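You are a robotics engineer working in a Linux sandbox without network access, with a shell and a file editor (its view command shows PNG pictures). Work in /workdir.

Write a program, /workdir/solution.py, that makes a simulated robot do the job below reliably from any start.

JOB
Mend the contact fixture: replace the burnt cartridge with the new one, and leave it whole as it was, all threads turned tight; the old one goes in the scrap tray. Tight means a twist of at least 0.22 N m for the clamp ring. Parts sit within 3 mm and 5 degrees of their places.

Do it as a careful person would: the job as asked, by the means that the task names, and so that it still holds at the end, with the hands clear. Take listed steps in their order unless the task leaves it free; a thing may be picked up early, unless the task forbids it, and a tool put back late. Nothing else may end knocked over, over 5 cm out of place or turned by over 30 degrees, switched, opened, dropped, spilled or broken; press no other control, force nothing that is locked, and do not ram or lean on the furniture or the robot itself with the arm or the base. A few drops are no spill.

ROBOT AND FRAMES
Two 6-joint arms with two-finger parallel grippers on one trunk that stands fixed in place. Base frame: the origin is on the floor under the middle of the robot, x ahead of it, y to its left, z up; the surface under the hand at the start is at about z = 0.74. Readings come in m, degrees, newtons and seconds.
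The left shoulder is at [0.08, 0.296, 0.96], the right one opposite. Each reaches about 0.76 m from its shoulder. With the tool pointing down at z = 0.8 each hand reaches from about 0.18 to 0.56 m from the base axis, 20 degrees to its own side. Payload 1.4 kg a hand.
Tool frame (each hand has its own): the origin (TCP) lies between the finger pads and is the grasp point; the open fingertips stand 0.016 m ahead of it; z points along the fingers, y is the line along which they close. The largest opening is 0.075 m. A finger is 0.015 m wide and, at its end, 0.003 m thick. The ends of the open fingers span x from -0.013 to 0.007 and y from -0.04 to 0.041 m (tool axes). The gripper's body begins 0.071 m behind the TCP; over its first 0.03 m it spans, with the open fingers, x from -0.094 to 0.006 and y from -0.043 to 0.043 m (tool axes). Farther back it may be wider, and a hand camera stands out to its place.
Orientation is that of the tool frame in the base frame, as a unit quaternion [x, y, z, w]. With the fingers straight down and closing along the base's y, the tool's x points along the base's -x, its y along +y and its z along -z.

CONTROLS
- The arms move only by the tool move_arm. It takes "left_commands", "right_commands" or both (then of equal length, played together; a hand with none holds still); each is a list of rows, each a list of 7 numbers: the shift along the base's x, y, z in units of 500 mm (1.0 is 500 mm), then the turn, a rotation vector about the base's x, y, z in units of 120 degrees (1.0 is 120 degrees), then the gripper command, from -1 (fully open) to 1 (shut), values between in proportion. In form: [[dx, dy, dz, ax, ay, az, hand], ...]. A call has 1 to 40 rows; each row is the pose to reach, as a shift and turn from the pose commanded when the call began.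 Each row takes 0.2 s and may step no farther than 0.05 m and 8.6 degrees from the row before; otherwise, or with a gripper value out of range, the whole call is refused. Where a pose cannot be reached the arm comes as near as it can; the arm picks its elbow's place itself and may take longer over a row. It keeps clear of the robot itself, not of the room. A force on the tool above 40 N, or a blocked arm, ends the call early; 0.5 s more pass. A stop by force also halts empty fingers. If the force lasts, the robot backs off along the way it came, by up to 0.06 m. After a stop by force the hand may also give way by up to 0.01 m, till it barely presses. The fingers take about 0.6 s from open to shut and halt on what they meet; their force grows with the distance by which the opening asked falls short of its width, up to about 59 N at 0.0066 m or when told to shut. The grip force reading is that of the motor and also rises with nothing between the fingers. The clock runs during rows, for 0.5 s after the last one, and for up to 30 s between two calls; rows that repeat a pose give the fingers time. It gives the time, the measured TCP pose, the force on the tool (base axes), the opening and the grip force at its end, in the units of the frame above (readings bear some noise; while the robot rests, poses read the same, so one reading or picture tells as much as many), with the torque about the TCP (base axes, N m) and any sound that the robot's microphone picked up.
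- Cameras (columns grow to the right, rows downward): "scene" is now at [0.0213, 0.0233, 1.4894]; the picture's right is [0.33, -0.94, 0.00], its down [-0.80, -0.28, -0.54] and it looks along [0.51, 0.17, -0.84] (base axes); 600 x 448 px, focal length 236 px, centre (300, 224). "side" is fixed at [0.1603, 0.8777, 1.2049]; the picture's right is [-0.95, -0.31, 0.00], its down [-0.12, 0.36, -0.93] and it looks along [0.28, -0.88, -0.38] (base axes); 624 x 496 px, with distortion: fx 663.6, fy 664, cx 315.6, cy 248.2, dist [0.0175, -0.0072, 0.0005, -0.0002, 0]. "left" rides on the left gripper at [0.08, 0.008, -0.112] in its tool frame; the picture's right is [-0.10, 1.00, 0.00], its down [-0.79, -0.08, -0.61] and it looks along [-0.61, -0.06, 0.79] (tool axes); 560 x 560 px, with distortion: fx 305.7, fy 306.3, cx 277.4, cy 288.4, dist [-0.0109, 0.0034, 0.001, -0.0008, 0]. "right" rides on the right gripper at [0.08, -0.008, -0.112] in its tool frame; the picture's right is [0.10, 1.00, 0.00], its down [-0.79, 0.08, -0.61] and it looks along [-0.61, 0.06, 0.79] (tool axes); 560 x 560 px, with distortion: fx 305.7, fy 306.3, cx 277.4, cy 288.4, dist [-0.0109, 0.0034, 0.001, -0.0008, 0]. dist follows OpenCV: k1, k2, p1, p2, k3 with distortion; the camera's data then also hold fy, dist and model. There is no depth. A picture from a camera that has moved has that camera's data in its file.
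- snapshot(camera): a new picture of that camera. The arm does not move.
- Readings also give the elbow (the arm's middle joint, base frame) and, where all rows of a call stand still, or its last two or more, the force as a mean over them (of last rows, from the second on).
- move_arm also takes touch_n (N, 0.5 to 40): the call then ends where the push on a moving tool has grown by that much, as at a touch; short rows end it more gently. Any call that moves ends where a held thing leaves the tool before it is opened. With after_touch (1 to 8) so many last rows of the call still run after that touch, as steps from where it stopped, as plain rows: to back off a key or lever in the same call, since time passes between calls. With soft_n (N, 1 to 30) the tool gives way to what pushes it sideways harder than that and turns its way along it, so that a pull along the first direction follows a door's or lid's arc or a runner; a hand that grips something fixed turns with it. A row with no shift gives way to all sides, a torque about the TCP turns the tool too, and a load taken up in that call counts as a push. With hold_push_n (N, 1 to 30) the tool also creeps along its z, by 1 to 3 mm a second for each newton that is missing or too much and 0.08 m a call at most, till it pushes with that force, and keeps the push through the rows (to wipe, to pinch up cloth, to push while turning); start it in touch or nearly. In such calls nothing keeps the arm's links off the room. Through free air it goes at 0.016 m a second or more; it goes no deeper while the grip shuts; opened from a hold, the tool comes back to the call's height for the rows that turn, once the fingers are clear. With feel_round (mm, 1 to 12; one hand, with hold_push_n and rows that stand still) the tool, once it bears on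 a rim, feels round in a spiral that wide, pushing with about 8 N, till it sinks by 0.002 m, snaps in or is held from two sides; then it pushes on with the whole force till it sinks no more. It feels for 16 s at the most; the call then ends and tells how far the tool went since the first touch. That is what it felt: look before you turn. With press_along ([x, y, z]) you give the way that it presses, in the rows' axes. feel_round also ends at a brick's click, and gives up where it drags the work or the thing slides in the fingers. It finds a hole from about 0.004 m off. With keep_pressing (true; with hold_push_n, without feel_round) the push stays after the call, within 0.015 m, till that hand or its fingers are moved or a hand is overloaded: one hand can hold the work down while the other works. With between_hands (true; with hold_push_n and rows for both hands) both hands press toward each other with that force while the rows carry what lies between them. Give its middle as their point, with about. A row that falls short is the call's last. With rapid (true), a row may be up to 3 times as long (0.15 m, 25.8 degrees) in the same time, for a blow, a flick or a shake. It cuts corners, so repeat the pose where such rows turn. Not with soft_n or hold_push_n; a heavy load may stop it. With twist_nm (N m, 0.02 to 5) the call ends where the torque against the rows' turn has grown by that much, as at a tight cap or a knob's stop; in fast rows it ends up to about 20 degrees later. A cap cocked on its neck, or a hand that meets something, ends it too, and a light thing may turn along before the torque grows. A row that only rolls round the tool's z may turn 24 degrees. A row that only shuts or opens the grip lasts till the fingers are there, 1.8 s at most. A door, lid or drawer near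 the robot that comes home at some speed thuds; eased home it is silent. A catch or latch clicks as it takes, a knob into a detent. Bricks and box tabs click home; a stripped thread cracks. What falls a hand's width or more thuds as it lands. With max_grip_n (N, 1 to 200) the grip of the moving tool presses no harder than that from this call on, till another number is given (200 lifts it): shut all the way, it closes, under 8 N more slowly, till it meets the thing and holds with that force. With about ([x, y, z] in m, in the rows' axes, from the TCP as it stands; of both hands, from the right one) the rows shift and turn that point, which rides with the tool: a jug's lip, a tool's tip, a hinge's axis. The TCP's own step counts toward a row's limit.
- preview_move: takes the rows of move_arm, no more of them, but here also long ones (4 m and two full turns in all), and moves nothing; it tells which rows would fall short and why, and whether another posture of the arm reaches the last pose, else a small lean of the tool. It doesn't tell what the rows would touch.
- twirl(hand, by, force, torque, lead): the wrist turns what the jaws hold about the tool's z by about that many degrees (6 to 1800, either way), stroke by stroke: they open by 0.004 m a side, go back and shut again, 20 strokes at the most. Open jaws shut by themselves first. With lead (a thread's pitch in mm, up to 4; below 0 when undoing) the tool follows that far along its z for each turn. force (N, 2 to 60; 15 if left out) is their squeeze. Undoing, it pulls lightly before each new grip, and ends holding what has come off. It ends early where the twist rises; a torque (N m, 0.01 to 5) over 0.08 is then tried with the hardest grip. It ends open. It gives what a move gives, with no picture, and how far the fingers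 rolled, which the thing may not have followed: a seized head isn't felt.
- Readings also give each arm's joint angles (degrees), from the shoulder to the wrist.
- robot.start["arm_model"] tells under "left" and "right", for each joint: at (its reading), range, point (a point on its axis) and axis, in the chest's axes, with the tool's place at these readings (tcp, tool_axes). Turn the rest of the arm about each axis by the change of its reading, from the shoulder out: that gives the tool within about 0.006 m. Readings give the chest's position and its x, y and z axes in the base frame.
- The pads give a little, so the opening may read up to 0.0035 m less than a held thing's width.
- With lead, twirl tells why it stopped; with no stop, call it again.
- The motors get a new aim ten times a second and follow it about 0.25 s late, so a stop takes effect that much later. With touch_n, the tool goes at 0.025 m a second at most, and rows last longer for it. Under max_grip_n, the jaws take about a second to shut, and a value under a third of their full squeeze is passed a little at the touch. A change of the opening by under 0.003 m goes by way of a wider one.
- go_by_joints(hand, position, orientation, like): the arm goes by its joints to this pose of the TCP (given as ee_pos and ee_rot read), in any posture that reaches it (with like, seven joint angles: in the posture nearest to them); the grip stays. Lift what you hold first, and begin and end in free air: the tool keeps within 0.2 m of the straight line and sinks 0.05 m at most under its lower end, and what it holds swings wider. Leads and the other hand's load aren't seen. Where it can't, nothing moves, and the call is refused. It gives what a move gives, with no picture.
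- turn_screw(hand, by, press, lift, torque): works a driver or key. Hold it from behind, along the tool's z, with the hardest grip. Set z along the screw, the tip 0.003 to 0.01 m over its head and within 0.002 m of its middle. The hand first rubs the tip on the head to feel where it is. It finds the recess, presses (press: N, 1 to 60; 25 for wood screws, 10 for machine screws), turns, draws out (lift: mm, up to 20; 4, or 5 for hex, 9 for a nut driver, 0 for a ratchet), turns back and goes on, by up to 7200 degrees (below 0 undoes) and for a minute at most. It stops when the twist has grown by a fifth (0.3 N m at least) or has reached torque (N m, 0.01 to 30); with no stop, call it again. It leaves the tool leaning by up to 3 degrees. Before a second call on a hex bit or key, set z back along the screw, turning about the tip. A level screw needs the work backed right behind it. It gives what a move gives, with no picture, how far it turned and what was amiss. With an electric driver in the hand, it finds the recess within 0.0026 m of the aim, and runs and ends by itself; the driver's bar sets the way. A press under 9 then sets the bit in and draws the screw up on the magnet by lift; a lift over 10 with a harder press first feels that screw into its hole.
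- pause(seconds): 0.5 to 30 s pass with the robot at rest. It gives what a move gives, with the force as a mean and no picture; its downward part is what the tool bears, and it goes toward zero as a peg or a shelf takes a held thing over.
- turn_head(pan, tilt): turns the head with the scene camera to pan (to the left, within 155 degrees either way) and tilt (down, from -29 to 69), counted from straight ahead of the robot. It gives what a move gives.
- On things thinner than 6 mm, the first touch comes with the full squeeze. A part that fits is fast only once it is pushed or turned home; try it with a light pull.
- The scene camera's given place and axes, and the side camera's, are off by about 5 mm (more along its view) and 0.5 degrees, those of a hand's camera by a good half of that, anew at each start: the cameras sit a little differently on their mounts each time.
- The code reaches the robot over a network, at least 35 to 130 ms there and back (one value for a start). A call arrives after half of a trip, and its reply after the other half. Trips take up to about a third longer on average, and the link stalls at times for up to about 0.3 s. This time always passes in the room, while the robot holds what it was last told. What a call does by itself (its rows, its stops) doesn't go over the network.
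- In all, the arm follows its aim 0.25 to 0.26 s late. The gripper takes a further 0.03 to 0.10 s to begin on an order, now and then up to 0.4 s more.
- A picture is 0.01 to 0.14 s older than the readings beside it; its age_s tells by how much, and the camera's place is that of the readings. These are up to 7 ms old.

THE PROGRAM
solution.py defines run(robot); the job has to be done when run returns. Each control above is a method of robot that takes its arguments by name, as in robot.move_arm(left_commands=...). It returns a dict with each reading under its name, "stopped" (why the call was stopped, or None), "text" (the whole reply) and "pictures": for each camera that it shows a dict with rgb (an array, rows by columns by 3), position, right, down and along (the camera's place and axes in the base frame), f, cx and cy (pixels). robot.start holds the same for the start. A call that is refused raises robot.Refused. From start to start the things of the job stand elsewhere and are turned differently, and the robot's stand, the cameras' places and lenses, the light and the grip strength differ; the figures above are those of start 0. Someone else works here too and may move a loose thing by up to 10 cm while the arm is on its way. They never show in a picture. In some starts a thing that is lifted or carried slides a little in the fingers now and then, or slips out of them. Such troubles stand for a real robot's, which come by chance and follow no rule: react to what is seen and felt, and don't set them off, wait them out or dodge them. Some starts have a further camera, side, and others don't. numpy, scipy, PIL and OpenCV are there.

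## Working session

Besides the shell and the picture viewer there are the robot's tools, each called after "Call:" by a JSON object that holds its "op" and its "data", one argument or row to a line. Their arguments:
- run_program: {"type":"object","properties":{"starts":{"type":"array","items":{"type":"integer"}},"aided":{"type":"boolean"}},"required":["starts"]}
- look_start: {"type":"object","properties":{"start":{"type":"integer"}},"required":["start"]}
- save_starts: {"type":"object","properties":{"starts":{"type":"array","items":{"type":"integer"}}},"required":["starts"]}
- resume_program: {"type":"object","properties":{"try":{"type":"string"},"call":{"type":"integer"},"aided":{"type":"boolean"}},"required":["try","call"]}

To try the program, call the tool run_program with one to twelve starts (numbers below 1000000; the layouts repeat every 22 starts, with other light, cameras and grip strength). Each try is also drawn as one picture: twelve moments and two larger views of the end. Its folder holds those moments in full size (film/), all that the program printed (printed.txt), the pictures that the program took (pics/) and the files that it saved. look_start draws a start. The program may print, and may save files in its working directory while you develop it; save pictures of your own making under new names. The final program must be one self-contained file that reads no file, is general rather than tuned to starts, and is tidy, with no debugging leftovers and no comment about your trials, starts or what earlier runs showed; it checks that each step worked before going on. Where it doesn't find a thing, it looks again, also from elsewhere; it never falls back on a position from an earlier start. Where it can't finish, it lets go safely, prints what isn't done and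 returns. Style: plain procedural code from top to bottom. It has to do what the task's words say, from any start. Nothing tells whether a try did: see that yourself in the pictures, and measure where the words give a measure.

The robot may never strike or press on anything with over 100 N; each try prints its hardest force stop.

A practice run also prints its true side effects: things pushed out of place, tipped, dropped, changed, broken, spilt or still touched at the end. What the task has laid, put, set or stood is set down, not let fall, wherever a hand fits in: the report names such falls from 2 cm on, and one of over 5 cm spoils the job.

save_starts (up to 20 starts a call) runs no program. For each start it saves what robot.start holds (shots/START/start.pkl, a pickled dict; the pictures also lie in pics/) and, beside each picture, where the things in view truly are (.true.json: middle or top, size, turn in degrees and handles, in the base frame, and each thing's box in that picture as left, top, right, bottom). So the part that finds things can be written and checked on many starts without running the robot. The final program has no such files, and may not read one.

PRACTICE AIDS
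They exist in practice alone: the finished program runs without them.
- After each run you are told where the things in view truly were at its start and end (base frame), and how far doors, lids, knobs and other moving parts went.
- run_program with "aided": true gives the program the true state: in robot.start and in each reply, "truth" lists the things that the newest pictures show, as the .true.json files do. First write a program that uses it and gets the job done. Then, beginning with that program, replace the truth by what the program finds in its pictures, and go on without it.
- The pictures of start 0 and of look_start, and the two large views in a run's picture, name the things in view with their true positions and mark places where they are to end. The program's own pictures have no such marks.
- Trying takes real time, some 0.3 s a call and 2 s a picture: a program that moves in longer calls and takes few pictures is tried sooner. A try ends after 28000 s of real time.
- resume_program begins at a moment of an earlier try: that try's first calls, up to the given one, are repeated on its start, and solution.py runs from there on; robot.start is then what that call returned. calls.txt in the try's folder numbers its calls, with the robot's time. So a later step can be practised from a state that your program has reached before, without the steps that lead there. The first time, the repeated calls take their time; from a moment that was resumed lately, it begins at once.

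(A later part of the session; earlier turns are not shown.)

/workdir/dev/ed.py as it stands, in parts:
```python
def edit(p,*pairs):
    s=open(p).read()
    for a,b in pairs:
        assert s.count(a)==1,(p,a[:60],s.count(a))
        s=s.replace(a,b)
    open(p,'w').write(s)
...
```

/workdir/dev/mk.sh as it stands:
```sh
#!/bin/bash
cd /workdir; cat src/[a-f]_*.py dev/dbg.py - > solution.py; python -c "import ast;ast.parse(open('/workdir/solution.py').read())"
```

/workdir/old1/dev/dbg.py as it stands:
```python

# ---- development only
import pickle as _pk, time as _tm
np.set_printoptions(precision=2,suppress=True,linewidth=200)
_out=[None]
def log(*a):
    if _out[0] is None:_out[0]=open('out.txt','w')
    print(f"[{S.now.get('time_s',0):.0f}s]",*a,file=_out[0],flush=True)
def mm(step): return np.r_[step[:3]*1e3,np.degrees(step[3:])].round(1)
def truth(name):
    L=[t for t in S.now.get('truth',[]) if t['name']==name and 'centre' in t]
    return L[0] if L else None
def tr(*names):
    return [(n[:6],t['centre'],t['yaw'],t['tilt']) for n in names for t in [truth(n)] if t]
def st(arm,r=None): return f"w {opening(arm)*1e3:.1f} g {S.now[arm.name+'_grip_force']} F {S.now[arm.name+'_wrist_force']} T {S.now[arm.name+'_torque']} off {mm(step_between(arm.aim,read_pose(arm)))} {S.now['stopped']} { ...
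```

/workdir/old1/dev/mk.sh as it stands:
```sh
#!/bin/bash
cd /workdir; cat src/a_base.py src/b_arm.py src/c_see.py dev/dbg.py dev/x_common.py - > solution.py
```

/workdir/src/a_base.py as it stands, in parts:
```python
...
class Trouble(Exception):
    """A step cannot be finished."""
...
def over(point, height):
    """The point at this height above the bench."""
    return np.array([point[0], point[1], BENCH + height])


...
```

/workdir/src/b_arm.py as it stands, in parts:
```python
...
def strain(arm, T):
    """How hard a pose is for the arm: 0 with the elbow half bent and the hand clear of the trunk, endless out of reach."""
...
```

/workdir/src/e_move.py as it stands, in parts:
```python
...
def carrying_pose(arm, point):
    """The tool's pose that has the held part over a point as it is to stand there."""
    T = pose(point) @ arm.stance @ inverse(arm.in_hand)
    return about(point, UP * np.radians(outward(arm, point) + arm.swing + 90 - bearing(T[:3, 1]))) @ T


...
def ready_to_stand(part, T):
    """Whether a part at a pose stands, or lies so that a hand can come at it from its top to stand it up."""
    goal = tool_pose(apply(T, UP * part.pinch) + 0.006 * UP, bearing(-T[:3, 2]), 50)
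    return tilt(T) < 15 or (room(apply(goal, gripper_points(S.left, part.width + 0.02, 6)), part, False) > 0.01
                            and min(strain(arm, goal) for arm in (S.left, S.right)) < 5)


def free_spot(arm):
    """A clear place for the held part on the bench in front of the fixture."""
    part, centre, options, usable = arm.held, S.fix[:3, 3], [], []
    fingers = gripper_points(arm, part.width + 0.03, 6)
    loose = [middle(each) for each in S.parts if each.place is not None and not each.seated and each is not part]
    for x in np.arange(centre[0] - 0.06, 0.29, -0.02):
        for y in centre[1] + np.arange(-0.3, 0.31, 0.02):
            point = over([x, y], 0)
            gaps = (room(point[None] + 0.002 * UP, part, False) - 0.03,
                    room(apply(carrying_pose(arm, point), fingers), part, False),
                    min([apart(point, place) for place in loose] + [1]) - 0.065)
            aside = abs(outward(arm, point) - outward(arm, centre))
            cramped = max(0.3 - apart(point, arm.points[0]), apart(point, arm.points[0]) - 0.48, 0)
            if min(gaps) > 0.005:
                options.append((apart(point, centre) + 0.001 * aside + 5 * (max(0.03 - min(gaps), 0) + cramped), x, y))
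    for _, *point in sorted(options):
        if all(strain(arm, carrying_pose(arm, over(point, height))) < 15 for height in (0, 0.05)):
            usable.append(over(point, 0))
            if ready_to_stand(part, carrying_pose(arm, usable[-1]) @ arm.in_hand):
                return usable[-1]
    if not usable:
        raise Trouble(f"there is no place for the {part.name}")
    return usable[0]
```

```bash
cd /workdir; cat src/d_parts.py
```

```text
# ---------------------------------------------------------------- the loose things

def blue(rgb):
    return rgb[..., 2] - 1.9 * rgb[..., 0]


def brass(rgb):
    return (rgb[..., 0] + rgb[..., 1]) / 2 - 1.2 * rgb[..., 2]


def red(rgb):
    return rgb[..., 0] - 0.65 * (rgb[..., 1] + rgb[..., 2])


def dark(rgb):
    return -rgb[..., 2]


def new_part(name, colour, tint, looks, lying=90, **sizes):
    """A round part. Its frame has its origin in the middle of its foot and z along its axis; sizes come in mm.

    solids (radius, from, to) are its body; sides, feet and tops make its outline; marks are circles on its top and
    bores those that one sees through. It is gripped at the height grasp, where it is width wide. Put on the fixture,
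    its foot passes a rim at the height mouth and comes to rest at the height seat. Its tint covers about patch by
    patch, at the height patch_height. looks are the least and the most that its body shows of each shade.
    """
    part = types.SimpleNamespace(name=name, colour=colour, tint=tint, looks=looks, lying=lying, place=None, seated=False, tried=[])
    vars(part).update({key: np.array(size) / 1000 for key, size in sizes.items()})
    part.height, part.radius = part.solids[:, 2].max(), part.solids[:, 0].max()
    part.hulls = np.array([np.vstack([circle(UP * z, radius, 16)[:, 0] for z in ends]) for radius, *ends in part.solids])
    part.holes = np.array([circle(UP * z, radius, 16)[:, 0] for radius, z in part.bores]).reshape(-1, 16, 3)
    return part


def name_things():
    cartridge = dict(solids=[(8, 0, 34), (2, 34, 41)], sides=[(8, 2, 32)], feet=[(7.8, 0.2)], tops=[(7.4, 33.7)], marks=[],
                     bores=[], grasp=36, pinch=24, width=16, mouth=50, seat=34, patch=23, patch_height=18)
    S.old = new_part("burnt cartridge", dark, (0.3, 0.17), [(0.17, 0.07, -3), (0.75, 0.35, -0.55)], **cartridge)
    S.new = new_part("new cartridge", brass, (0.28, 0.78), [(0.05, 0.33, -3), (0.6, 1.3, 2)], **cartridge)
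    S.barrel = new_part("guide barrel", red, (0.65, 0.06), [(0.08, -0.03, -0.85), (0.7, 0.25, 2)], lying=95.7,
                        solids=[(16.5, 0, 3), (12, 3, 48)], sides=[(12, 8, 45)], feet=[(16.5, 0)], tops=[(11.5, 47.5)],
                        marks=[(8.95, 48), (-5.82, 48)], bores=[], grasp=36, pinch=30, width=24, mouth=68, seat=50, patch=10, patch_height=48)
    S.ring = new_part("clamp ring", blue, (-0.57, -0.53), [(-1, -1, -3), (-0.24, -0.24, 1)],
                      solids=[(22.4, 0, 17)], sides=[(22.4, 1.5, 15.5)], feet=[(22.1, 0.3)], tops=[(21.9, 16.7)],
                      marks=[(12.8, 17)], bores=[(12.8, 17), (12.8, 11), (17, 0)], grasp=17, pinch=11, width=44.5, mouth=86, seat=46.5,
                      screwed_down=42, patch=38, patch_height=10)
    S.parts = [S.old, S.new, S.barrel, S.ring]
    S.tray = types.SimpleNamespace(name="scrap tray", tint=(1.22, 0.16), size=(0.1, 0.13), height=0.028, floor=0.004, place=None)
    S.holder = types.SimpleNamespace(name="spares holder", tint=(0.83, 0.91), size=(0.042, 0.076), height=0.018, place=None)


def body(part, T):
    """Points on the rims of a part at a pose."""
    return apply(T, part.hulls.reshape(-1, 3))


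def middle(part):
    return apply(part.place, UP * part.height / 2)


def obstacles(without):
    """What is known to stand on the bench: a pose, the sides of a rectangle, a radius round that, and from and to what height."""
    things = [(S.fix, (0.076, 0.096), 0, 0, 0.009), (S.fix, (0.044, 0.044), 0, 0, 0.033), (S.fix, (0, 0), 0.017, 0, 0.05)]
    things += [(box.place, box.size, 0, 0, box.height) for box in (S.tray, S.holder) if box.place is not None]
    for part in S.parts:
        if part is not without and part.place is not None:
            things += [(part.place, (0, 0), *solid) for solid in part.solids]
    return things


def room(points, without=None, bench=True):
    """The least gap between some points and anything known to stand on the bench, or the bench itself."""
    gap = points[:, 2].min() - BENCH if bench else np.inf
    for T, size, radius, low, high in obstacles(without):
        local = (points - T[:3, 3]) @ T[:3, :3]
        beside = np.linalg.norm(np.maximum(np.abs(local[:, :2]) - np.array(size) / 2, 0), axis=1) - radius
        gap = min(gap, np.maximum(beside, np.maximum(local[:, 2] - high, low - local[:, 2])).min())
    return gap


def part_edges(view, part, T):
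    """The part's edge points in view, and for each whether the part's colour tells its two sides apart."""
    eye = view.camera[:3, 3]
    local = apply(inverse(T), eye)
    toward, distance = unit(local * [1, 1, 0]), np.hypot(*local[:2])
    outline, marks = [], []
    for radius, low, high in part.sides:
        lead = min(radius / distance, 0.99)
        for side in (1, -1):
            out = toward * lead + side * np.cross(UP, toward) * np.sqrt(1 - lead ** 2)
            outline.append(segment(radius * out + UP * low, radius * out + UP * high, int((high - low) / 0.0016), -out))
    for circles, sign in ((part.feet, 1), (part.tops, -1)):
        for radius, z in circles:
            rim = circle(UP * z, radius, int(12 + radius * 1800), -1)
            facing = sign * np.sign(local[2] - z) * (rim[:, 0] @ toward / radius - min(radius / distance, 0.99))
            outline.append(rim[facing > 0.12])
    for radius, z in part.marks:
        if local[2] > z + 0.25 * distance:
            marks.append(circle(UP * z, abs(radius), int(12 + abs(radius) * 1800), -np.sign(radius)))
    edges = placed(T, np.vstack(outline + marks))
    coloured = (np.arange(len(edges)) < sum(map(len, outline))) != (part is S.barrel)
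    seen = in_sight(view, view.camera, edges[:, 0], part)
    for radius, low, high in part.solids:
        seen &= ~behind_cylinder(edges[:, 0], eye, T, radius - 0.0012, low + 0.0008, high - 0.0008)
    return edges[seen], coloured[seen]


def fit_part(views, part, guess, spread, reach=16):
    """The part's pose from a guess that may be off by spread (three shifts, three turns), and how well it fits."""
    weights = 1.5 / np.array(spread)
    images = [part.colour(view.rgb) for view in views]
    rows, shifts = [np.diag(weights[:3])], [np.zeros(3)]
    for view, image in zip(views, images):
        edges, coloured = part_edges(view, part, guess)
        if coloured.sum() >= 10:
            shifts += best_shifts(image, *in_picture(view.picture, view.camera, edges[coloured]), reach, 6.0, 1, 1.2)
            probes = project(view.picture, view.camera, edges[coloured, 0].mean(0) + 1e-3 * np.eye(4)[:, :3])
            rows.append((probes[:3] - probes[3]).T / 1e-3)
    if len(rows) == 1:
        return guess, 0
    fit = shifted(guess, np.linalg.lstsq(np.vstack(rows), np.concatenate(shifts), rcond=None)[0])
    for window in (6, 4, 2.5, 1.5, 1.5):
        matches, telling, total = [], [], 0
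        for view, image in zip(views, images):
            edges, coloured = part_edges(view, part, fit)
            at, across = in_picture(view.picture, view.camera, edges)
            found, steep = find_edges(image, at, across, window)
            changed, strong = find_edges(view.rgb, at, across, window)
            found[~coloured] = changed[~coloured]
            good = np.where(coloured, steep > 5, (strong > 6) & (window < 3))
            matches.append((view, apply(inverse(fit), edges[good, 0]), found[good], across[good]))
            telling.append(coloured[good])
            total += coloured.sum()

        def misses(step):
            moved = nudged(fit, step)
            off = [((project(view.picture, view.camera, apply(moved, points)) - found) * across).sum(1)
                   for view, points, found, across in matches]
            return np.concatenate(off + [step_between(guess, moved) * weights])
        step = refine(misses, window / 4)
        close = np.abs(misses(step)[:-6]) < 0.8
        fit = nudged(fit, step)
    return fit, (close & np.concatenate(telling)).sum() / max(total, 25)


def shades(view):
    """For each pixel, relative to the mat and as logarithms: red over green, green over blue, and brightness."""
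    logs = np.log((view.rgb + 8) / (view.arm.white + 8))
    return np.dstack([logs[..., 0] - logs[..., 1], logs[..., 1] - logs[..., 2], logs.mean(2)])


def tinted(view, tint, tolerance):
    """The pixels of a tint, which is a pair of the first two shades."""
    return ((np.linalg.norm(shades(view)[..., :2] - tint, axis=2) < tolerance) & (view.mask == 0)).astype(np.uint8)


def on_bench(point):
    """Whether a point lies in the part of the bench where the hands work."""
    return 0.19 < point[0] < 0.68 and min(apart(point, arm.points[0]) for arm in (S.left, S.right)) < 0.64


def patches(view, part, height):
    """Where patches of the part's tint and size lie if they are this high above the bench."""
    _, _, stats, centres = cv2.connectedComponentsWithStats(tinted(view, part.tint, 0.27))
    points = at_height(view.picture, view.camera, centres, BENCH + height)
    sizes = np.sqrt(stats[:, 4]) * np.linalg.norm(points - view.camera[:3, 3], axis=1) / view.picture["f"] / part.patch
    return [point for point, size in zip(points[1:], sizes[1:]) if 0.4 < size < 1.6 and on_bench(point)]


def spot_part(view, part):
    """Looks for a part that stands on the bench; tells whether it is there."""
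    doubt = 0.0007 if view.sure else 0.0025
    spread, fits = [0.02, 0.02, doubt, 0.02, 0.02, 0.02], []
    for point in patches(view, part, part.patch_height) + ([] if part.place is None else [part.place[:3, 3]]):
        fit, share = fit_part([view], part, pose(over(point, 0)), spread)
        dev_part(view, part, fit, share, "spot")  #D
        off = 1 if part.place is None else apart(fit[:3, 3], part.place[:3, 3])
        if share > (0.3 if off < 0.004 else 0.55):
            fits.append((share - off, fit))
    if fits:
        part.place = pose(max(fits, key=lambda scored: scored[0])[1][:3, 3])
    return bool(fits)


def spot_box(view, box):
    """Looks for the tray or the holder; tells whether it is there."""
    mask = cv2.morphologyEx(tinted(view, box.tint, 0.3), cv2.MORPH_CLOSE, np.ones((5, 5), np.uint8))
    pieces = [piece[:, 0] for piece in cv2.findContours(mask, cv2.RETR_EXTERNAL, cv2.CHAIN_APPROX_NONE)[0] if len(piece) > 30]
    pieces = [at_height(view.picture, view.camera, piece, BENCH + box.height / 2) for piece in pieces]
    pieces = sorted((piece for piece in pieces if on_bench(piece.mean(0))), key=lambda piece: -np.ptp(piece, axis=0).sum())
    if not pieces:
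        return False
    outline = np.vstack([piece for piece in pieces if apart(piece.mean(0), pieces[0].mean(0)) < box.size[1]])
    centre, sides, angle = cv2.minAreaRect(outline[:, :2].astype(np.float32))
    excess = np.sort(sides) - box.size
    dev_box(box, centre, excess)  #D
    if excess.min() < -0.012 or excess.max() > 0.05:
        return False
    box.place = pose(over(centre, 0), turn(UP * np.radians(angle + (90 if sides[0] > sides[1] else 0))))
    return True


# ---------------------------------------------------------------- finding a part that has fallen

def covers(view, hulls, corner, shape):
    """The pixels of a window that each of some convex bodies covers."""
    images, pixels = np.zeros((len(hulls), *shape), np.uint8), project(view.picture, view.camera, hulls) - corner
    pixels -= 0.5 * unit(pixels - pixels.mean(1, keepdims=True) + 1e-9)
    for image, outline in zip(images, np.round(8 * pixels).astype(np.int32)):
        cv2.fillConvexPoly(image, cv2.convexHull(outline), 1, shift=3)
    return images


def likeness(view, part):
    """For each pixel: 2 if it looks like the part, 1 if else unlike the mat, 0 if like the mat, -1 if it tells nothing."""
    values, taken = shades(view), np.zeros(view.mask.shape, bool)
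    like = ((values > part.looks[0]) & (values < part.looks[1])).all(2)
    for T, size, radius, low, high in obstacles(part):
        rim = circle(0, radius + 0.002, 16)[:, 0]
        rim[:, :2] += np.sign(rim[:, :2] + 1e-9) * size / 2
        taken |= covers(view, apply(T, np.vstack([rim + UP * low, rim + UP * high]))[None], 0, taken.shape)[0] > 0
    marks = np.where(like, 2, np.linalg.norm(values[..., :2], axis=2) > 0.1).astype(np.int8)
    marks[(view.mask > 0) | taken & (~like | (part is S.barrel))] = -1
    _, labels, stats, centres = cv2.connectedComponentsWithStats((marks > 0).astype(np.uint8))
    distances = np.linalg.norm(at_height(view.picture, view.camera, centres, BENCH + 0.02) - view.camera[:3, 3], axis=1)
    marks[(np.sqrt(stats[:, 4]) * distances / view.picture["f"] > 0.085)[labels] & (marks > 0)] = 1
    return marks


def windows(views, part, point):
    """What each view shows of a part round a point."""
    cuts = []
    for view in views:
        scale = view.picture["f"] / max(apply(inverse(view.camera), point)[2], 0.05)
        pixel, half = project(view.picture, view.camera, point).astype(int), int(0.06 * scale)
        if pixel.min() >= 0 and pixel.max() < len(view.mask):
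            first, last = np.maximum(pixel - half, 0), pixel + half
            band = np.ones((2 * int(0.006 * scale) + 1,) * 2, np.uint8)
            cuts.append((view, first, likeness(view, part)[first[1]:last[1], first[0]:last[0]], band))
    return cuts


def overlap(cuts, part, T):
    """How well the part's silhouette at a pose agrees with the pictures."""
    common, either = 0, 100
    for view, corner, marks, band in cuts:
        drawn = covers(view, apply(T, part.hulls), corner, marks.shape).max(0)
        near = cv2.dilate(drawn, band) > 0
        if len(part.holes):
            drawn &= 1 - covers(view, apply(T, part.holes), corner, marks.shape).min(0)
        inside = marks[drawn > 0]
        common += np.count_nonzero(inside == 2) + 0.4 * np.count_nonzero(inside == 1)
        either += len(inside) - 0.55 * np.count_nonzero(inside < 0) + np.count_nonzero(near & (marks > 0) & (drawn == 0))
    return common / either


def merit(cuts, part, T, propped):
    """The overlap, less something for a propped pose, the more if nothing is there to prop it."""
    points = body(part, T)
    doubt = 0.06 + 20 * max(room(points, part, False) - 0.002, BENCH - points[:, 2].min(), 0) if propped else 0
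    return overlap(cuts, part, T) - doubt


def fit_shape(cuts, part, T, propped, sizes):
    """Shifts and turns a pose in ever smaller steps while its merit grows; gives both. Unless propped, it keeps level."""
    best, ways = merit(cuts, part, T, propped), np.eye(6) if propped else np.eye(6)[[0, 1, 5]]
    for size in sizes:
        for _ in range(8):
            before = best
            for step in np.vstack([ways, -ways]) * size:
                moved = pose(step[:3]) @ about(apply(T, UP * part.height / 2), 40 * step[3:]) @ T
                score = merit(cuts, part, moved, propped)
                if score > best:
                    best, T = score, moved
            if best == before:
                break
    return best, T


def likely_places(views, part):
    """The few points at which most views show a patch that looks like the part."""
    axes = np.arange(0.15, 0.66, 0.005), np.arange(-0.6, 0.6, 0.005), BENCH + np.array([0.01, 0.025, 0.04, 0.06, 0.08, 0.1])
    grid = np.stack(np.meshgrid(*axes), -1).reshape(-1, 3)
    grid = grid[(grid[:, 2] < BENCH + 0.05) | (apart(grid, S.fix[:3, 3]) < 0.04)]
    votes, places = np.zeros(len(grid)), []
    for view in views:
        marks = likeness(view, part)
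        near, far = cv2.GaussianBlur(1.0 * (marks == 2), (0, 0), 5), cv2.GaussianBlur(1.0 * (marks > 0), (0, 0), 22)
        votes += sample(near - 1.5 * far, project(view.picture, view.camera, grid))
    for _ in range(3):
        places.append(grid[votes.argmax()])
        votes[apart(grid, places[-1]) < 0.04] = -np.inf
    return places


def resting(part, R, point):
    """The pose of a part in an attitude, with its middle over a point and its lowest point as high as that."""
    T = pose(point, R) @ pose(-UP * part.height / 2)
    return shifted(T, UP * (point[2] - body(part, T)[:, 2].min()))


def red_top(views, T):
    """1 if the views show the barrel's red mark where a pose has it, -1 if it is missing there, 0 if it faces away."""
    mark = apply(T, np.vstack([circle(UP * z, radius, 16)[:, 0] for radius in (0.004, 0.0074, 0.0105) for z in (0.046, 0.048, 0.05)]))
    facing = [view for view in views if unit(view.camera[:3, 3] - mark.mean(0)) @ T[:3, 2] > 0.15]
    reds = [np.percentile(sample(shades(view)[..., 0], project(view.picture, view.camera, mark)), 97) for view in facing]
    return np.sign(max(reds) - 0.25) if reds else 0


def locate(views, part, point):
    """The pose near a point that best explains the views, with its merit first: on the bench, on the fixture's plate or propped up."""
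    attitudes = [np.eye(3), turn([np.pi, 0, 0])] + [turn(level(yaw) * np.radians(part.lying)) for yaw in range(0, 360, 45)]
    floors = (0, 0.007) if apart(point, S.fix[:3, 3]) < 0.055 else (0,)
    guesses = [(resting(part, R, over(point, floor)), False) for R in attitudes for floor in floors]
    if room(point[None], part, False) < 0.04:
        guesses += [(pose(point, R) @ pose(-UP * part.height / 2), True) for R in attitudes]
    cuts, rough, fits = windows(views, part, point), [], []
    for guess, propped in guesses:
        score, T = fit_shape(cuts, part, guess, propped, (0.006, 0.003, 0.0015))
        rough.append((score, 0.1 * red_top(views, T) if part is S.barrel else 0, T, propped))
    for _, credit, T, propped in sorted(rough, key=lambda fit: -fit[0] - fit[1])[:8]:
        score, T = fit_shape(cuts, part, T, propped, (0.001, 0.0005))
        fits.append((score + credit, T))
    D.fits = fits  #D
    return max(fits, key=lambda fit: fit[0])
```

```bash
cd /workdir; sed -n 1,330p src/f_job.py
```

```text
# ---------------------------------------------------------------- getting to know the scene

def calibrate_camera(arm):
    """Finds how a hand's camera sits, with the open fingers in front of the plain mat."""
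    set_jaws(arm, 0.075)
    fits = []
    for x, y, heading in ((0.27, 0.29, 20), (0.25, 0.24, -10), (0.26, 0.33, 40)):
        move(arm, tool_pose([x, arm.side * y, BENCH + 0.17], arm.side * heading, -3))
        fits.append(fit_mount(new_view(arm)))
        dev_log("mount", arm.name, mm(step_between(arm.given_mount, fits[-1][0])), fits[-1][1])  #D
        if fits[-1][1] > 0.88:
            break
    arm.mount = max(fits, key=lambda fit: fit[1])[0]


def lookouts(arm):
    """Poses from which a hand's camera overlooks the bench."""
    return [tool_pose([x, arm.side * y, BENCH + height], arm.side * heading, lean) for x, y, height, heading, lean in
            ((0.32, 0.18, 0.27, 0, 16), (0.38, 0.27, 0.25, -25, 24), (0.27, 0.2, 0.25, 0, 3), (0.36, 0.32, 0.24, 15, 18))]


def mat_colour(view):
    grid = np.stack(np.meshgrid(np.arange(0.33, 0.56, 0.01), np.arange(-0.35, 0.35, 0.01), BENCH), -1).reshape(-1, 3)
    pixels = project(view.picture, view.camera, grid)
    x, y = np.round(pixels[sample(view.mask, pixels) < 0.1]).astype(int).T
    colours = view.rgb[y, x]
    return np.median(colours[colours.sum(1) > np.percentile(colours.sum(1), 40)], 0)


def seat(part, height):
    part.place, part.seated = pose(over(S.fix[:3, 3], height)), True


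def set_fixture(point, yaw):
    S.fix = pose(over(point, 0), turn(UP * np.radians(yaw)))
    for part, height in ((S.old, S.old.seat), (S.barrel, S.barrel.seat), (S.ring, S.ring.screwed_down)):
        seat(part, height)


def spot_fixture(view):
    """Looks for the fixture under anything of the clamp ring's blue; tells whether it is there."""
    for point in patches(view, S.ring, 0.052):
        for yaw in (0, 20, -20, 40, -40, 60, -60, 80, -80):
            set_fixture(point, yaw)
            camera, count, share = fit_fixture(view, True)
            dev_log("fixture?", point, yaw, count, round(share, 2))  #D
            if count >= 80 and share > 0.7:
                found = view.camera @ inverse(camera) @ S.fix
                set_fixture(found[:3, 3], bearing(found[:3, 0]))
                return True
    return False


def find_fixture():
    for left, right in zip(lookouts(S.left), lookouts(S.right)):
        move(S.left, left)
        move(S.right, right)
        views = [new_view(S.left), new_view(S.right)]
        for view in views:
            view.arm.white = mat_colour(view)
        if any(spot_fixture(view) for view in views):
            return
    raise Trouble("the fixture is not to be seen")


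def calibrate_arm(arm):
    """Learns how a hand's readings err, by looking at the fixture from several sides."""
    go_home(other(arm))
    centre = S.fix[:3, 3]
    swings = (0, 45, -45) if arm is S.worker else (0, 25, -25)
    for swing, back, height in [(0, 0.11, 0.18)] + [(swing, 0.035, 0.15) for swing in swings]:
        heading = outward(arm, centre) + swing
        poses = [tool_pose(over(centre - back * level(heading), height), heading, lean) for lean in (22, 30, 38, 46)]
        move(arm, min(poses, key=lambda T: strain(arm, T)))
        look(arm)
    if len(arm.sightings) < 3:
        raise Trouble(f"the {arm.name} hand's camera does not make out the fixture")


def overview():
    """Views of the bench from one lookout after the other, taken with the hands that are free."""
    for number in range(4):
        for arm in (S.left, S.right):
            if not arm.held:
                travel(arm, lookouts(arm)[number])
                yield look(arm)


def find_tray():
    if not any(spot_box(view, S.tray) for view in overview()):
        raise Trouble("the scrap tray is not to be seen")


def survey():
    for arm in (S.left, S.right):
        calibrate_camera(arm)
    find_fixture()
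    S.worker = min(S.right, S.left, key=lambda arm: apart(S.fix[:3, 3], arm.points[0]))
    for arm in (S.left, S.right):
        look_round(arm)
    if S.tray.place is None:
        find_tray()
    if S.new.place is None:
        any(spot_part(view, S.new) for view in overview())
    calibrate_arm(other(S.worker))
    calibrate_arm(S.worker)


# ---------------------------------------------------------------- taking and putting down

def foot(part):
    """How high a part's foot is above the bench."""
    return part.place[2, 3] - BENCH


def top(part):
    return body(part, part.place)[:, 2].max()


def fallen(part):
    return tilt(part.place) > 15


def on_fixture(part):
    return apart(middle(part), S.fix[:3, 3]) < 0.03


def top_of_stack():
    return max([BENCH + 0.05] + [top(part) for part in S.parts if part.seated])


def in_tray(part):
    inside = apply(inverse(S.tray.place), middle(part))
    return (np.abs(inside[:2]) < np.array(S.tray.size) / 2).all() and inside[2] < 0.03


def look_round(arm):
    """A new view, with which the places of the things on the bench are brought up to date."""
    view = look(arm)
    for box in (S.tray, S.holder):
        spot_box(view, box)
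    for part in (S.new, S.barrel, S.ring):
        if not part.seated and part is not S.left.held and part is not S.right.held:
            spot_part(view, part)


def see_again(arm, part):
    """Makes sure that a part is still where it was taken to be."""
    view, before = look(arm), part.place[:3, 3]
    if on_fixture(part):
        return
    if not spot_part(view, part):
        part.place = None
        raise Mishap(f"the {part.name} is not where it was")
    if apart(before, part.place[:3, 3]) > 0.015:
        raise Mishap(f"the {part.name} has been moved")


def reach_round(arm, part, heading, lean):
    """Brings the open fingers round a part."""
    go_home(other(arm))
    set_jaws(arm, part.width + 0.028)
    clear = max(top_of_stack() if on_fixture(part) else 0, top(part)) + 0.035
    goal = grasp_pose(part, heading, lean)
    travel(arm, shifted(goal, UP * (clear - goal[2, 3])))
    see_again(arm, part)
    move(arm, shifted(grasp_pose(part, heading, lean), UP * (clear - 0.012 - goal[2, 3])), stride=0.015)
    for _ in range(4):
        move(arm, grasp_pose(part, heading, lean), stride=0.012, settle=True)
        see_again(arm, part)
        dev_note("reach", arm, grasp_pose(part, heading, lean))  #D
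        if np.abs(step_between(arm.pose, grasp_pose(part, heading, lean))[:3]).max() < 0.0017:
            break


def grip(arm, part, least, most):
    """Shuts the fingers on a part, which is to be about least to most wide between them."""
    set_jaws(arm, 0, 45)
    dev_log("gripped", part.name, st(arm))  #D
    if not least - 0.004 < opening(arm) < most + 0.002:
        part.place, part.seated = None, False
        raise Mishap(f"the fingers missed the {part.name}")


def take(arm, part, stance=np.eye(4), swing=0):
    """Notes that the fingers hold a part in the middle between them, and how it is to be put down."""
    arm.held, arm.in_hand, part.seated = part, inverse(arm.pose) @ part.place, False
    arm.in_hand[1, 3] -= apply(arm.in_hand, UP * part.height / 2)[1]
    arm.stance, arm.swing = stance, swing
    dev_taken(part)  #D


def lift(arm):
    """Lifts the held part straight off the bench or the fixture."""
    part = arm.held
    if on_fixture(part):
        glide(arm, shifted(arm.pose, UP * max(top_of_stack() + 0.004 - body(part, part.place)[:, 2].min(), 0.001)))
    else:
        move(arm, shifted(arm.pose, 0.022 * UP), stride=0.008)


def ring_pose(arm, swing):
    return grasp_pose(S.ring, outward(arm, S.fix[:3, 3]) + swing, 24)


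def swing_aims(arm, start, end, push=0.0):
    """Commanded poses that swing the tool about the fixture's axis, aiming lower than the ring by push."""
    count = int(np.ceil(abs(end - start) / 6.3))
    goals = [shifted(ring_pose(arm, start + (end - start) * share), -UP * push) for share in eased(count)]
    aims = [aim_for(arm, goal) for goal in goals]
    return between(arm.aim, aims[0], 0.01, 8) + aims[1:]


def unscrew_ring(arm):
    """Undoes the ring stroke by stroke, till a light pull lifts it."""
    ring = S.ring
    reach_round(arm, ring, outward(arm, S.fix[:3, 3]) - 60, 24)
    for _ in range(20):
        grip(arm, ring, ring.width, ring.width)
        play(arm, swing_aims(arm, -60, 60))
        seat(ring, min(foot(ring) + 0.0005, ring.seat))
        before = arm.pose[2, 3]
        move(arm, shifted(ring_pose(arm, 60), 0.015 * UP), stride=0.006)
        dev_log("stroke rise", round(1000 * (arm.pose[2, 3] - before), 1), st(arm))  #D
        if arm.pose[2, 3] - before > 0.005:
            ring.place = shifted(ring.place, UP * (arm.pose[2, 3] - before))
            look(arm)
            return
        move(arm, ring_pose(arm, 60), stride=0.01)
        set_jaws(arm, ring.width + 0.022)
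        play(arm, swing_aims(arm, 60, -60))
    raise Trouble("the clamp ring does not come loose")


def pick_up(part, goal, arms):
    """Picks a part up with one of these hands, to take it to a goal; gives the hand that has it."""
    if part is S.ring and on_fixture(part) and foot(part) < part.seat + 0.004:
        arm = S.worker
        unscrew_ring(arm)
    else:
        arm, heading, lean = choose_grip(part, goal, arms)
        dev_log("PICK", part.name, arm.name, round(heading - outward(arm, part.place[:3, 3])), lean)  #D
        part.tried.append(grasp_pose(part, heading, lean))
        reach_round(arm, part, heading, lean)
        grip(arm, part, part.width, part.width)
    take(arm, part)
    lift(arm)
    return arm


def measure_held(arm):
    """Finds from both hands' cameras how a part sits in the fingers, in which it may have slid; tells whether they made it out."""
    part, views = arm.held, [look(arm), look(other(arm))]
    near, far = (fit_part(views, part, part.place, [reach / 4000] * 3 + [reach / 320] * 3, reach) for reach in (16, 36))
    fit, share = far if far[1] > near[1] + 0.1 else near
    dev_part(views, part, fit, share, "held2")  #D
    dev_log("  shares", round(near[1], 2), round(far[1], 2))  #D
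    if share > 0.45:
        part.place, arm.in_hand = fit, inverse(arm.pose) @ fit
    return share > 0.45


def let_go(arm):
    """Takes the push off and opens the fingers."""
    play(arm, between(arm.aim, arm.reading, 0.004))
    arm.held, arm.sag = None, np.zeros(6)
    set_jaws(arm, opening(arm) + 0.028)


def withdraw(arm, part):
    height = max(top(part), top_of_stack() if on_fixture(part) else 0) + 0.04
    move(arm, shifted(arm.pose, UP * (height - arm.pose[2, 3])), stride=0.015)


def set_down(arm, point):
    part = arm.held
    travel(arm, carrying_pose(arm, point + 0.02 * UP))
    look(arm)
    move(arm, carrying_pose(arm, point + 0.006 * UP), stride=0.006)
    bear_down(arm, 0.025)
    dev_note("down", arm, carrying_pose(arm, point))  #D
    let_go(arm)
    part.place = resting(part, part.place[:3, :3], np.r_[middle(part)[:2], point[2]])
    withdraw(arm, part)


def lay_aside(arm):
    """Puts the held part down on a clear place on the bench."""
    point = None
    for _ in range(3):
        look_round(other(arm) if point is None else arm)
        before, point = point, free_spot(arm)
        dev_log("SPOT", point)  #D
        if before is not None and apart(before, point) < 0.025:
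            break
        travel(arm, carrying_pose(arm, point + 0.05 * UP))
    set_down(arm, point)


# ---------------------------------------------------------------- taking the fixture apart

def take_off(part):
    arm = pick_up(part, S.fix[:3, 3], [S.worker])
    lay_aside(arm)
    see_again(arm, part)


def scrap_old():
    arm = pick_up(S.old, S.tray.place[:3, 3], (S.left, S.right))
    for _ in range(4):
        point = S.tray.place[:3, 3]
        travel(arm, carrying_pose(arm, over(point, 0.045)))
        if not spot_box(look(arm), S.tray):
            find_tray()
        elif apart(point, S.tray.place[:3, 3]) < 0.02:
            break
    set_down(arm, over(S.tray.place[:3, 3], S.tray.floor))
    spot_box(look(arm), S.tray)
    if not in_tray(S.old):
        raise Mishap("the burnt cartridge is not in the tray")


# ---------------------------------------------------------------- putting it together again

def line_up(arm, point):
    for _ in range(3):
        move(arm, carrying_pose(arm, point), stride=0.008, settle=True)
        look(arm)
```

```bash
cd /workdir; sed -n 331,600p src/f_job.py; cat dev/rehearse.py; cat dev/dbg.py
```

```text
        dev_note("line", arm, carrying_pose(arm, point))  #D
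        if apart(arm.held.place[:3, 3], point) < 0.0011:
            break


def enter(arm, centre):
    """Lowers the held part onto the fixture till it has passed the rim that it must get over or into."""
    part = arm.held
    hover = over(centre, part.mouth + 0.006)
    for _ in range(6):
        if not measure_held(arm) or strain(arm, carrying_pose(arm, hover)) == np.inf:
            break
        line_up(arm, hover)
        move(arm, carrying_pose(arm, over(centre - 0.0006 * level(outward(arm, centre)), part.mouth - 0.01)), stride=0.004)
        dev_log("  entered?", dev_foot(part), st(arm))  #D
        if foot(part) > part.mouth - 0.003:
            play(arm, shaken(arm, arm.aim))
            dev_log("  shaken", dev_foot(part), st(arm))  #D
        if foot(part) < part.mouth - 0.003:
            return
        glide(arm, carrying_pose(arm, hover))
    raise Mishap(f"the {part.name} does not go on with this grip")


def spot_seated(part, height, least):
    """Looks from both hands for a part on the fixture, with its foot about this high; notes whether it sits square there."""
    views = [look(S.left), look(S.right)]
    fit, share = fit_part(views, part, pose(over(S.fix[:3, 3], height)), [0.002, 0.002, 0.004, 0.03, 0.03, 0.03])
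    dev_part(views, part, fit, share, "seated")  #D
    part.place = fit if share > least else None
    part.seated = share > least and apart(fit[:3, 3], S.fix[:3, 3]) < 0.0028 and abs(foot(part) - height) < 0.002 and tilt(fit) < 4


def check_seated(part, height):
    spot_seated(part, height, 0.35)
    if not part.seated:
        part.place = None
        raise Mishap(f"the {part.name} does not sit right")


def put_on(part):
    """Fetches a part and lowers it onto the fixture, with the other hand watching."""
    arm = pick_up(part, over(S.fix[:3, 3], top_of_stack() - BENCH), (S.left, S.right))
    travel(arm, carrying_pose(arm, over(S.fix[:3, 3], top_of_stack() - BENCH + 0.022)), settle=True)
    go_watch(other(arm))
    under = [each for each in S.parts if each.seated]
    enter(arm, apply(under[-1].place, UP * under[-1].height) if under else S.fix[:3, 3])
    glide(arm, carrying_pose(arm, over(S.fix[:3, 3], part.seat + 0.004)))
    bear_down(arm, 0.015)
    look(arm)
    dev_log("  down", dev_foot(part), dev_true(part), st(arm))  #D
    if foot(part) > part.seat + 0.004:
        raise Mishap(f"the {part.name} does not go all the way down")
    let_go(arm)
    seat(part, part.seat)
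    withdraw(arm, part)
    check_seated(part, part.seat)


def feel_tight(arm, swing):
    """Turns the ring on in small steps till it takes about twice the twist asked for; tells whether it did."""
    twists = [0, 0]
    while swing > -70 and np.mean(twists[-2:]) < 0.45:
        swing -= 2
        play(arm, between(arm.aim, aim_for(arm, ring_pose(arm, swing))) * 3)
        twists.append(S.now[arm.name + "_torque"][2])
    dev_log("twists", twists, round(swing), st(arm))  #D
    return np.mean(twists[-2:]) >= 0.45


def ring_swing(arm):
    return wrapped(bearing(arm.pose[:3, 1]) - 90 - outward(arm, S.fix[:3, 3]))


def tighten_ring():
    """Screws the ring down stroke by stroke. Where it does not get tight at its seat, it is taken off again."""
    arm, ring, tight = S.worker, S.ring, False
    reach_round(arm, ring, outward(arm, S.fix[:3, 3]) + 60, 24)
    for _ in range(14):
        grip(arm, ring, ring.width, ring.width)
        if send(arm, swing_aims(arm, 60, -60, 0.003), twist_nm=0.25):
            tight = feel_tight(arm, ring_swing(arm))
        swing = ring_swing(arm)
        seat(ring, max(foot(ring) - 0.0015 * (60 - swing) / 360, ring.screwed_down))
        dev_log("stroke", round(swing), dev_foot(ring), st(arm))  #D
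        play(arm, between(arm.aim, arm.reading, 0.004))
        set_jaws(arm, ring.width + 0.022)
        if tight:
            break
        play(arm, swing_aims(arm, swing, 60))
    withdraw(arm, ring)
    go_watch(other(arm))
    check_seated(ring, foot(ring))
    if not tight or foot(ring) > ring.screwed_down + 0.0015:
        ring.seated = False
        raise Mishap("the clamp ring did not take its thread")
    S.tight = True


# ---------------------------------------------------------------- mending a mishap

def look_closely(part, guess):
    """Makes out, from two close views, how a part lies that is about at a guessed pose; tells whether it is there."""
    point = apply(guess, UP * part.height / 2)
    arm = min(S.left, S.right, key=lambda arm: apart(point, arm.points[0]))
    go_home(other(arm))
    along = (bearing(guess[:3, 2]) - outward(arm, point) + 90) % 180 - 90 if abs(guess[2, 2]) < 0.9 else 0
    part.place, views = guess, []
    for aside, lean in ((20, 35), (-25, 10)):
        travel(arm, viewpoint(arm, point, outward(arm, point) + np.clip(along, -45, 45) + np.copysign(1, along) * aside, lean))
        views.append(look(arm))
    score, fit = locate(views, part, point)
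    dev_log("CLOSE", part.name, round(score, 2), dev_lie(part, fit))  #D
    part.place = fit if score > 0.42 else None
    return part.place is not None


def find(part):
    """Looks for a part that is not where it was: on its seat first, then anywhere and in any attitude."""
    views = list(overview())
    for box in (S.tray, S.holder):
        any(spot_box(view, box) for view in views)
    for arm in (S.left, S.right):
        go_watch(arm)
    spot_seated(part, part.seat, 0.5)
    if part.seated:
        return
    part.place = None
    fits = sorted((locate(views, part, point) for point in likely_places(views, part)), key=lambda fit: -fit[0])
    dev_log("FAR", part.name, [(round(score, 2), dev_lie(part, fit)) for score, fit in fits])  #D
    if not any(look_closely(part, fit) for score, fit in fits if score > 0.25):
        any(spot_part(view, part) for view in views)


def reach_down(arm, part, goal):
    """Brings the open fingers round a fallen part. Where they have to get near the bench, they feel for it."""
    travel(arm, shifted(goal, 0.06 * UP))
    score, fit = fit_shape(windows([look(arm)], part, middle(part)), part, part.place, False, (0.004, 0.002, 0.001))
    dev_log("  again", round(score, 2), mm(step_between(part.place, fit)), dev_lie(part, fit))  #D
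    shift = apply(fit, UP * part.height / 2) - middle(part)
    if score < 0.25 or np.linalg.norm(shift) > 0.02:
        part.place = None
        raise Mishap(f"the {part.name} is not where it was")
    part.place, goal = shifted(part.place, shift), shifted(goal, shift)
    move(arm, shifted(goal, 0.028 * UP), stride=0.012, settle=True)
    glide(arm, goal)
    gap = apply(goal, gripper_points(arm))[:, 2].min() - BENCH
    if gap < 0.01:
        bear_down(arm, 0.025)
        dev_note("touched", arm, goal)  #D
        play(arm, between(arm.aim, shifted(arm.reading, UP * gap), 0.004))


def turn_up(part):
    """Picks a fallen part up and puts it down standing, or at least so that it can be stood up next."""
    arm, goal, width, attitude, swing = choose_righting(part)
    dev_log("RIGHTING", part.name, arm.name, dev_plan(arm, part, goal), width, round(tilt(pose(0, attitude))), swing)  #D
    part.tried.append(goal)
    go_home(other(arm))
    set_jaws(arm, width + 0.014)
    reach_down(arm, part, goal)
    grip(arm, part, min(part.width, width), width)
    take(arm, part, resting(part, attitude, np.zeros(3)), swing)
    lift(arm)
    lay_aside(arm)
    if not look_closely(part, part.place):
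        raise Mishap(f"the {part.name} did not stay where it was put")


def free_hand(arm):
    """Puts down what a hand still holds, and lifts the hand clear of the things round it."""
    if slipped(arm):
        arm.held.place, arm.held, arm.sag = None, None, np.zeros(6)
    if arm.held:
        lift(arm)
        lay_aside(arm)
    set_jaws(arm, opening(arm) + 0.02)
    move(arm, shifted(arm.pose, UP * max(BENCH + 0.14 - arm.pose[2, 3], 0.001)), stride=0.015)


def recover():
    """Frees the hands, finds what has been lost and stands up what has fallen."""
    for arm in (S.left, S.right):
        free_hand(arm)
    for part in S.parts[1:] if S.emptied else S.parts:
        if part.place is None:
            find(part)
        if part is S.old and (part.place is None or in_tray(part)):
            continue
        if part.place is None:
            raise Mishap(f"the {part.name} is not to be seen")
        for _ in range(5):
            if fallen(part):
                ckpt(str(D.calls))  #D
                turn_up(part)
        if fallen(part):
            raise Mishap(f"the {part.name} does not stay standing")


# ---------------------------------------------------------------- the job

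def mend():
    """Does, in their order, the steps that are still to be done."""
    if not S.emptied:
        for part in (S.ring, S.barrel):
            if on_fixture(part):
                ckpt(str(D.calls))  #D
                take_off(part)
        if S.old.place is not None and not in_tray(S.old):
            ckpt(str(D.calls))  #D
            scrap_old()
        S.emptied, S.scrapped = True, S.old.place is not None
    for part in (S.new, S.barrel, S.ring):
        if not part.seated:
            ckpt(str(D.calls))  #D
            put_on(part)
    ckpt(str(D.calls))  #D
    tighten_ring()


def work():
    for attempt in range(10):
        try:
            if attempt or S.new.place is None:
                recover()
            return mend()
        except Mishap as mishap:
            print(f"Mishap: {mishap}.")
            dev_log("MISHAP", mishap)  #D
    raise Trouble("too much went wrong")


def leave():
    """Sets down whatever a hand still holds, and takes the hands away from the work."""
    for arm in (S.left, S.right):
        try:
            free_hand(arm)
            go_home(arm)
        except Trouble as trouble:
            print(f"The {arm.name} hand did not get clear: {trouble}.")


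def steps_left():
    steps = [("put the burnt cartridge in the scrap tray", S.scrapped), ("put the new cartridge in", S.new.seated),
             ("put the guide barrel back", S.new.seated and S.barrel.seated), ("screw the clamp ring tight", S.tight)]
    return [step for step, done in steps if not done]


def run(robot):
    S.robot, S.now, S.fix = robot, dict(robot.start), None
    S.emptied = S.scrapped = S.tight = False
    S.left, S.right = new_arm("left"), new_arm("right")
    name_things()
    dev_begin()  #D
    try:
        survey()
        work()
    except Trouble as trouble:
        print(f"Giving up: {trouble}.")
        dev_log("TROUBLE", trouble)  #D
    if S.fix is not None:
        leave()
    print(f"Not done: {'; '.join(steps_left())}." if steps_left() else "The fixture is mended.")

_run=run
def run(robot):
    n=dev_start();rng=np.random.default_rng(n)
    name,take,lo,hi=[('guide barrel',1,12,26),('new cartridge',1,6,22),('clamp ring',1,18,36),('burnt cartridge',1,8,22),('guide barrel',2,5,22),('clamp ring',2,5,22)][n%6]
    D.drop={(name,take):int(rng.integers(lo,hi))}
    _run(robot)


# ---- development only
import pickle as _pk, copy as _cp
np.set_printoptions(precision=3,suppress=True,linewidth=200)
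D=types.SimpleNamespace(out=None,calls=0,n=0,truth={},keep=True)
def dev_log(*a):
    if D.out is None:D.out=open('out.txt','w')
    print(f"[{S.now.get('time_s',0):.0f}s c{D.calls}]",*a,file=D.out,flush=True)
log=dev_log
def mm(step): return np.r_[step[:3]*1e3,np.degrees(step[3:])].round(1)
def st(arm): return f"w {opening(arm)*1e3:.1f} g {S.now[arm.name+'_grip_force']} F {S.now[arm.name+'_wrist_force']} T {S.now[arm.name+'_torque']} off {mm(step_between(arm.aim,arm.reading))}"
def _truth(r):
    for t in r.get('truth',[]) or []:
        if 'centre' in t:D.truth[t['name']]=t
def tr(*names): return [(n[:6],t['centre'],t['yaw'],t['tilt']) for n in names for t in [D.truth.get(n)] if t]
def dev_sent(arm,aims,options,r):
    D.calls+=1;D.last=r
    if vars(D).pop('dropped',0):arm.aim=arm.reading
    if r['stopped']:log('STOP',arm.name,r['stopped'],st(arm))
    for line in r['text'].split('\n'):
        if any(w in line.lower() for w in('sound','hear','thud','click','crack','short','could not','microphone')):log('TEXT',line[:250])
def dev_snapped(r):
    D.calls+=1;_truth(r)
def dev_look(view,camera,count,share):
    log('look',view.arm.name,f'k{D.n+1}',count,round(share,2),mm(step_between(view.arm.pose,camera@inverse(view.arm.mount))))
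def _state():
    return {a:b for a,b in vars(S).items() if a not in('robot','now')},{a:b for a,b in S.now.items() if a not in('pictures','arm_model')}
class _P(_pk.Pickler):
    def persistent_id(self,o): return o.__name__ if isinstance(o,types.FunctionType) and o.__name__ in('blue','brass','red','dark') else None
class _U(_pk.Unpickler):
    def persistent_load(self,n): return globals()[n]
def dev_keep(view):
    D.n+=1;view.n=D.n
    if D.keep:
        with open(f'k{D.n:03d}.pkl','wb') as f:_P(f).dump((_state(),{a:b for a,b in vars(view).items() if a not in('rgb','mask')},D.truth))
def dev_off(part,T):
    t=D.truth.get(part.name)
    if not t or not hasattr(D,'fix'):return ''
    return f"err {(apply(inverse(S.fix)@T,UP*part.height/2)-(np.array(t['centre'])-D.fix)).round(4)*1e3} tilt {tilt(T):.1f}/{t['tilt']}"
def dev_part(view,part,fit,share,tag):
    log('  ',tag,part.name,round(share,2),(fit[:3,3]-S.fix[:3,3]).round(4)*1e3,dev_off(part,fit),'chg' if part.place is not None else '',mm(step_between(part.place,fit)) if part.place is not None else '')
def dev_box(box,middle,excess):
    t=D.truth.get(box.name)
    log('  ',box.name,np.round(middle,3),'excess',excess,'err',(apply(inverse(S.fix),over(middle,0))[:2]-(np.array(t['centre'])-D.fix)[:2]).round(4)*1e3 if t and hasattr(D,'fix') else '')
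def dev_note(tag,arm,target):
    log('  ',tag,mm(step_between(target,arm.pose)),st(arm))
def dev_begin():
    _truth(S.now)
    if 'clamp ring' in D.truth:D.fix=np.array(D.truth['clamp ring']['centre'])*[1,1,0]+UP*.74
def ckpt(name):
    with open(f'ck_{name}.pkl','wb') as f:_P(f).dump((_state(),{a:b for a,b in vars(D).items() if a not in('out','last')}))
    log('CKPT',name,D.calls)
def restore(robot,path):
    (s,now),d=_U(open(path,'rb')).load();vars(S).update(s);S.now=now;S.robot=robot;vars(D).update(d)
def dev_true(*parts):
    return ' '.join(f"{p.name[:5]} foot {((np.array(t['centre'])-D.fix-UP*p.height/2)*1e3).round(1)} tilt {t['tilt']} yaw {t['yaw']}" for p in parts for t in [D.truth.get(p.name)] if t)
def dev_foot(part): return (apply(inverse(S.fix),part.place[:3,3])*1e3).round(1)
def dev_taken(part):
    D.takes=getattr(D,'takes',{});D.takes[part.name]=D.takes.get(part.name,0)+1
def dev_rows(arm,rows):
    # practice only: let go of the held part after so many rows, to rehearse the recovery
    plan=getattr(D,'drop',{});key=arm.held and (arm.held.name,D.takes[arm.held.name])
    if key in plan:
        if plan[key]<min(len(rows),30):
            del rows[plan.pop(key)+1:];last=rows[-1][:6]
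            rows+=[last+[1-2*min(arm.held.width+.02,.075)/.075]]*5+[last+[1.0]]*4;D.dropped=True
            log('DROP',key,dev_foot(arm.held),len(rows))
        else:plan[key]=max(plan[key]-len(rows),0)
def dev_start():
    import os
    return int(os.getcwd().rsplit('start',1)[1].split('_')[0])
def dev_lie(part,T):
    t=D.truth.get(part.name);m=apply(inverse(S.fix)@T,UP*part.height/2)
    return f"mid {(m*1e3).round(0)} tilt {tilt(T):.0f} top->{bearing(T[:3,2]):.0f}"+(f" err {((m-(np.array(t['centre'])-D.fix))*1e3).round(0)} true tilt {t['tilt']}" if t and hasattr(D,'fix') else '')
def dev_plan(arm,part,T):
    h=bearing(T[:3,1])-90
    return f"swing {(h-outward(arm,T[:3,3])+180)%360-180:.0f} lean {np.degrees(np.arctan2(T[:3,2]@level(h),-T[2,2])):.0f} z {(T[2,3]-BENCH)*1e3:.0f}"
```

```bash
cd /workdir; cat dev/d10.py; cat dev/d3.sh; cat dev/ed.py; cat dev/rec.sh; nproc
```

```text
exec(open('/workdir/dev/off.py').read())
import time
# plan-only test of the righting: random lying places, follow the plan till it stands
rng=np.random.default_rng(int(sys.argv[1]))
for trial in range(int(sys.argv[2])):
    run=['023_start400','023_start406','023_start411','023_start408'][trial%4];loadk(run,20)
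    for p in S.parts:p.tried=[]
    part=[S.barrel,S.new,S.barrel,S.old,S.ring][trial%5];S.left.held=S.right.held=None
    S.barrel.place=None;S.barrel.seated=S.ring.seated=False;S.ring.place=pose(S.fix[:3,3]+[-.1,.04,0])
    while 1:
        p=S.fix[:3,3]+[rng.uniform(-.22,.08),rng.uniform(-.2,.2),0]
        R=turn([np.pi,0,0]) if part is S.ring or part is S.barrel and rng.random()<.25 else turn(level(rng.uniform(0,360))*np.radians(part.lying))
        part.place=resting(part,R,p)
        if room(body(part,part.place),part,False)>0:break
    txt=f'{part.name[:6]} {p[:2].round(2)} t{tilt(part.place):.0f}';t0=time.time()
    try:
        for k in range(5):
            if not fallen(part):break
            arm,T,w,att,sw=choose_righting(part);part.tried.append(T);arm.pose=T;take(arm,part,resting(part,att,np.zeros(3)),sw)
            q=free_spot(arm);U=carrying_pose(arm,q);part.place=U@arm.in_hand;arm.held=None
            txt+=f' | {arm.name[0]} {dev_plan(arm,part,T)} w{w*1e3:.0f} > {dev_plan(arm,part,U)} t{tilt(part.place):.0f}'
    except Trouble as e:txt+=' TROUBLE '+str(e)
    print(txt.replace('swing','s').replace('lean','l'),f'{time.time()-t0:.0f}s',flush=True)
export OMP_NUM_THREADS=1 OPENBLAS_NUM_THREADS=1; cd /workdir; (timeout 560 python dev/d3.py 0 "$@" > /tmp/o0 2>&1 & timeout 560 python dev/d3.py 1 "$@" > /tmp/o1 2>&1; wait); cat /tmp/o0 /tmp/o1
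python - <<'F'
import sys,pickle;sys.path.insert(0,'dev')
from sheet import sheet
sheet(pickle.load(open('/tmp/ims0.pkl','rb'))+pickle.load(open('/tmp/ims1.pkl','rb')),10,'v/a.png',.78)
F
def edit(p,*pairs):
    s=open(p).read()
    for a,b in pairs:
        assert s.count(a)==1,(p,a[:60],s.count(a))
        s=s.replace(a,b)
    open(p,'w').write(s)
def block(p,start,end,new):
    s=open(p).read();a=s.index(start);b=s.index(end,a) if end else len(s)
    open(p,'w').write(s[:a]+new+s[b:])
#!/bin/bash
for r in "$@"; do echo "=== $r"; grep -E 'MISHAP|TROUBLE|STOP|DROP|FAR|CLOSE|RIGHTING|again|touched|gripped|PICK|CKPT' /workdir/runs/$r/out.txt | grep -v 'torque grew' | grep -v 'gripped clamp ring w 4[45]' | sed -e 's/ F \[.*//' -e 's/ chg .*//' -e 's/np.float64//g' -e 's/  */ /g' | awk '/DROP|MISHAP/{f=1} f' | cut -c1-${W:-230} | head -${H:-30}; done
2
```

```bash
cd /workdir; python - <<'E'
exec(open('dev/ed.py').read())
edit('src/e_move.py',('''        if all(strain(arm, carrying_pose(arm, over(point, height))) < 15 for height in (0, 0.05)):
            usable.append(over(point, 0))
            if ready_to_stand(part, carrying_pose(arm, usable[-1]) @ arm.in_hand):
                return usable[-1]
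    if not usable:
        raise Trouble(f"there is no place for the {part.name}")
    return usable[0]
''','''        effort = max(strain(arm, carrying_pose(arm, over(point, height))) for height in (0, 0.05))
        if effort < 15 and ready_to_stand(part, carrying_pose(arm, over(point, 0)) @ arm.in_hand):
            return over(point, 0)
        if effort < np.inf:
            usable.append((max(effort, 15), over(point, 0)))
    if not usable:
        raise Trouble(f"there is no place for the {part.name}")
    return min(usable, key=lambda option: option[0])[1]
'''))
E
dev/mk.sh </dev/null; export OMP_NUM_THREADS=1 OPENBLAS_NUM_THREADS=1; (timeout 500 python dev/d10.py 1 30 > /tmp/p1 2>&1 & timeout 500 python dev/d10.py 2 30 > /tmp/p2 2>&1; wait); grep -c . /tmp/p1 /tmp/p2; grep -E 'TROUBLE|Error' /tmp/p1 /tmp/p2 | cut -c1-250
```

```text
/tmp/p1:30
/tmp/p2:30
/tmp/p1:guide  [ 0.35 -0.02] t180 | r s -91 l 46 z 24 w33 > s -85 l -38 z 20 t96 TROUBLE there is no place for the guide barrel 5s
/tmp/p2:guide  [ 0.38 -0.13] t96 TROUBLE there is no place for the guide barrel 3s
```

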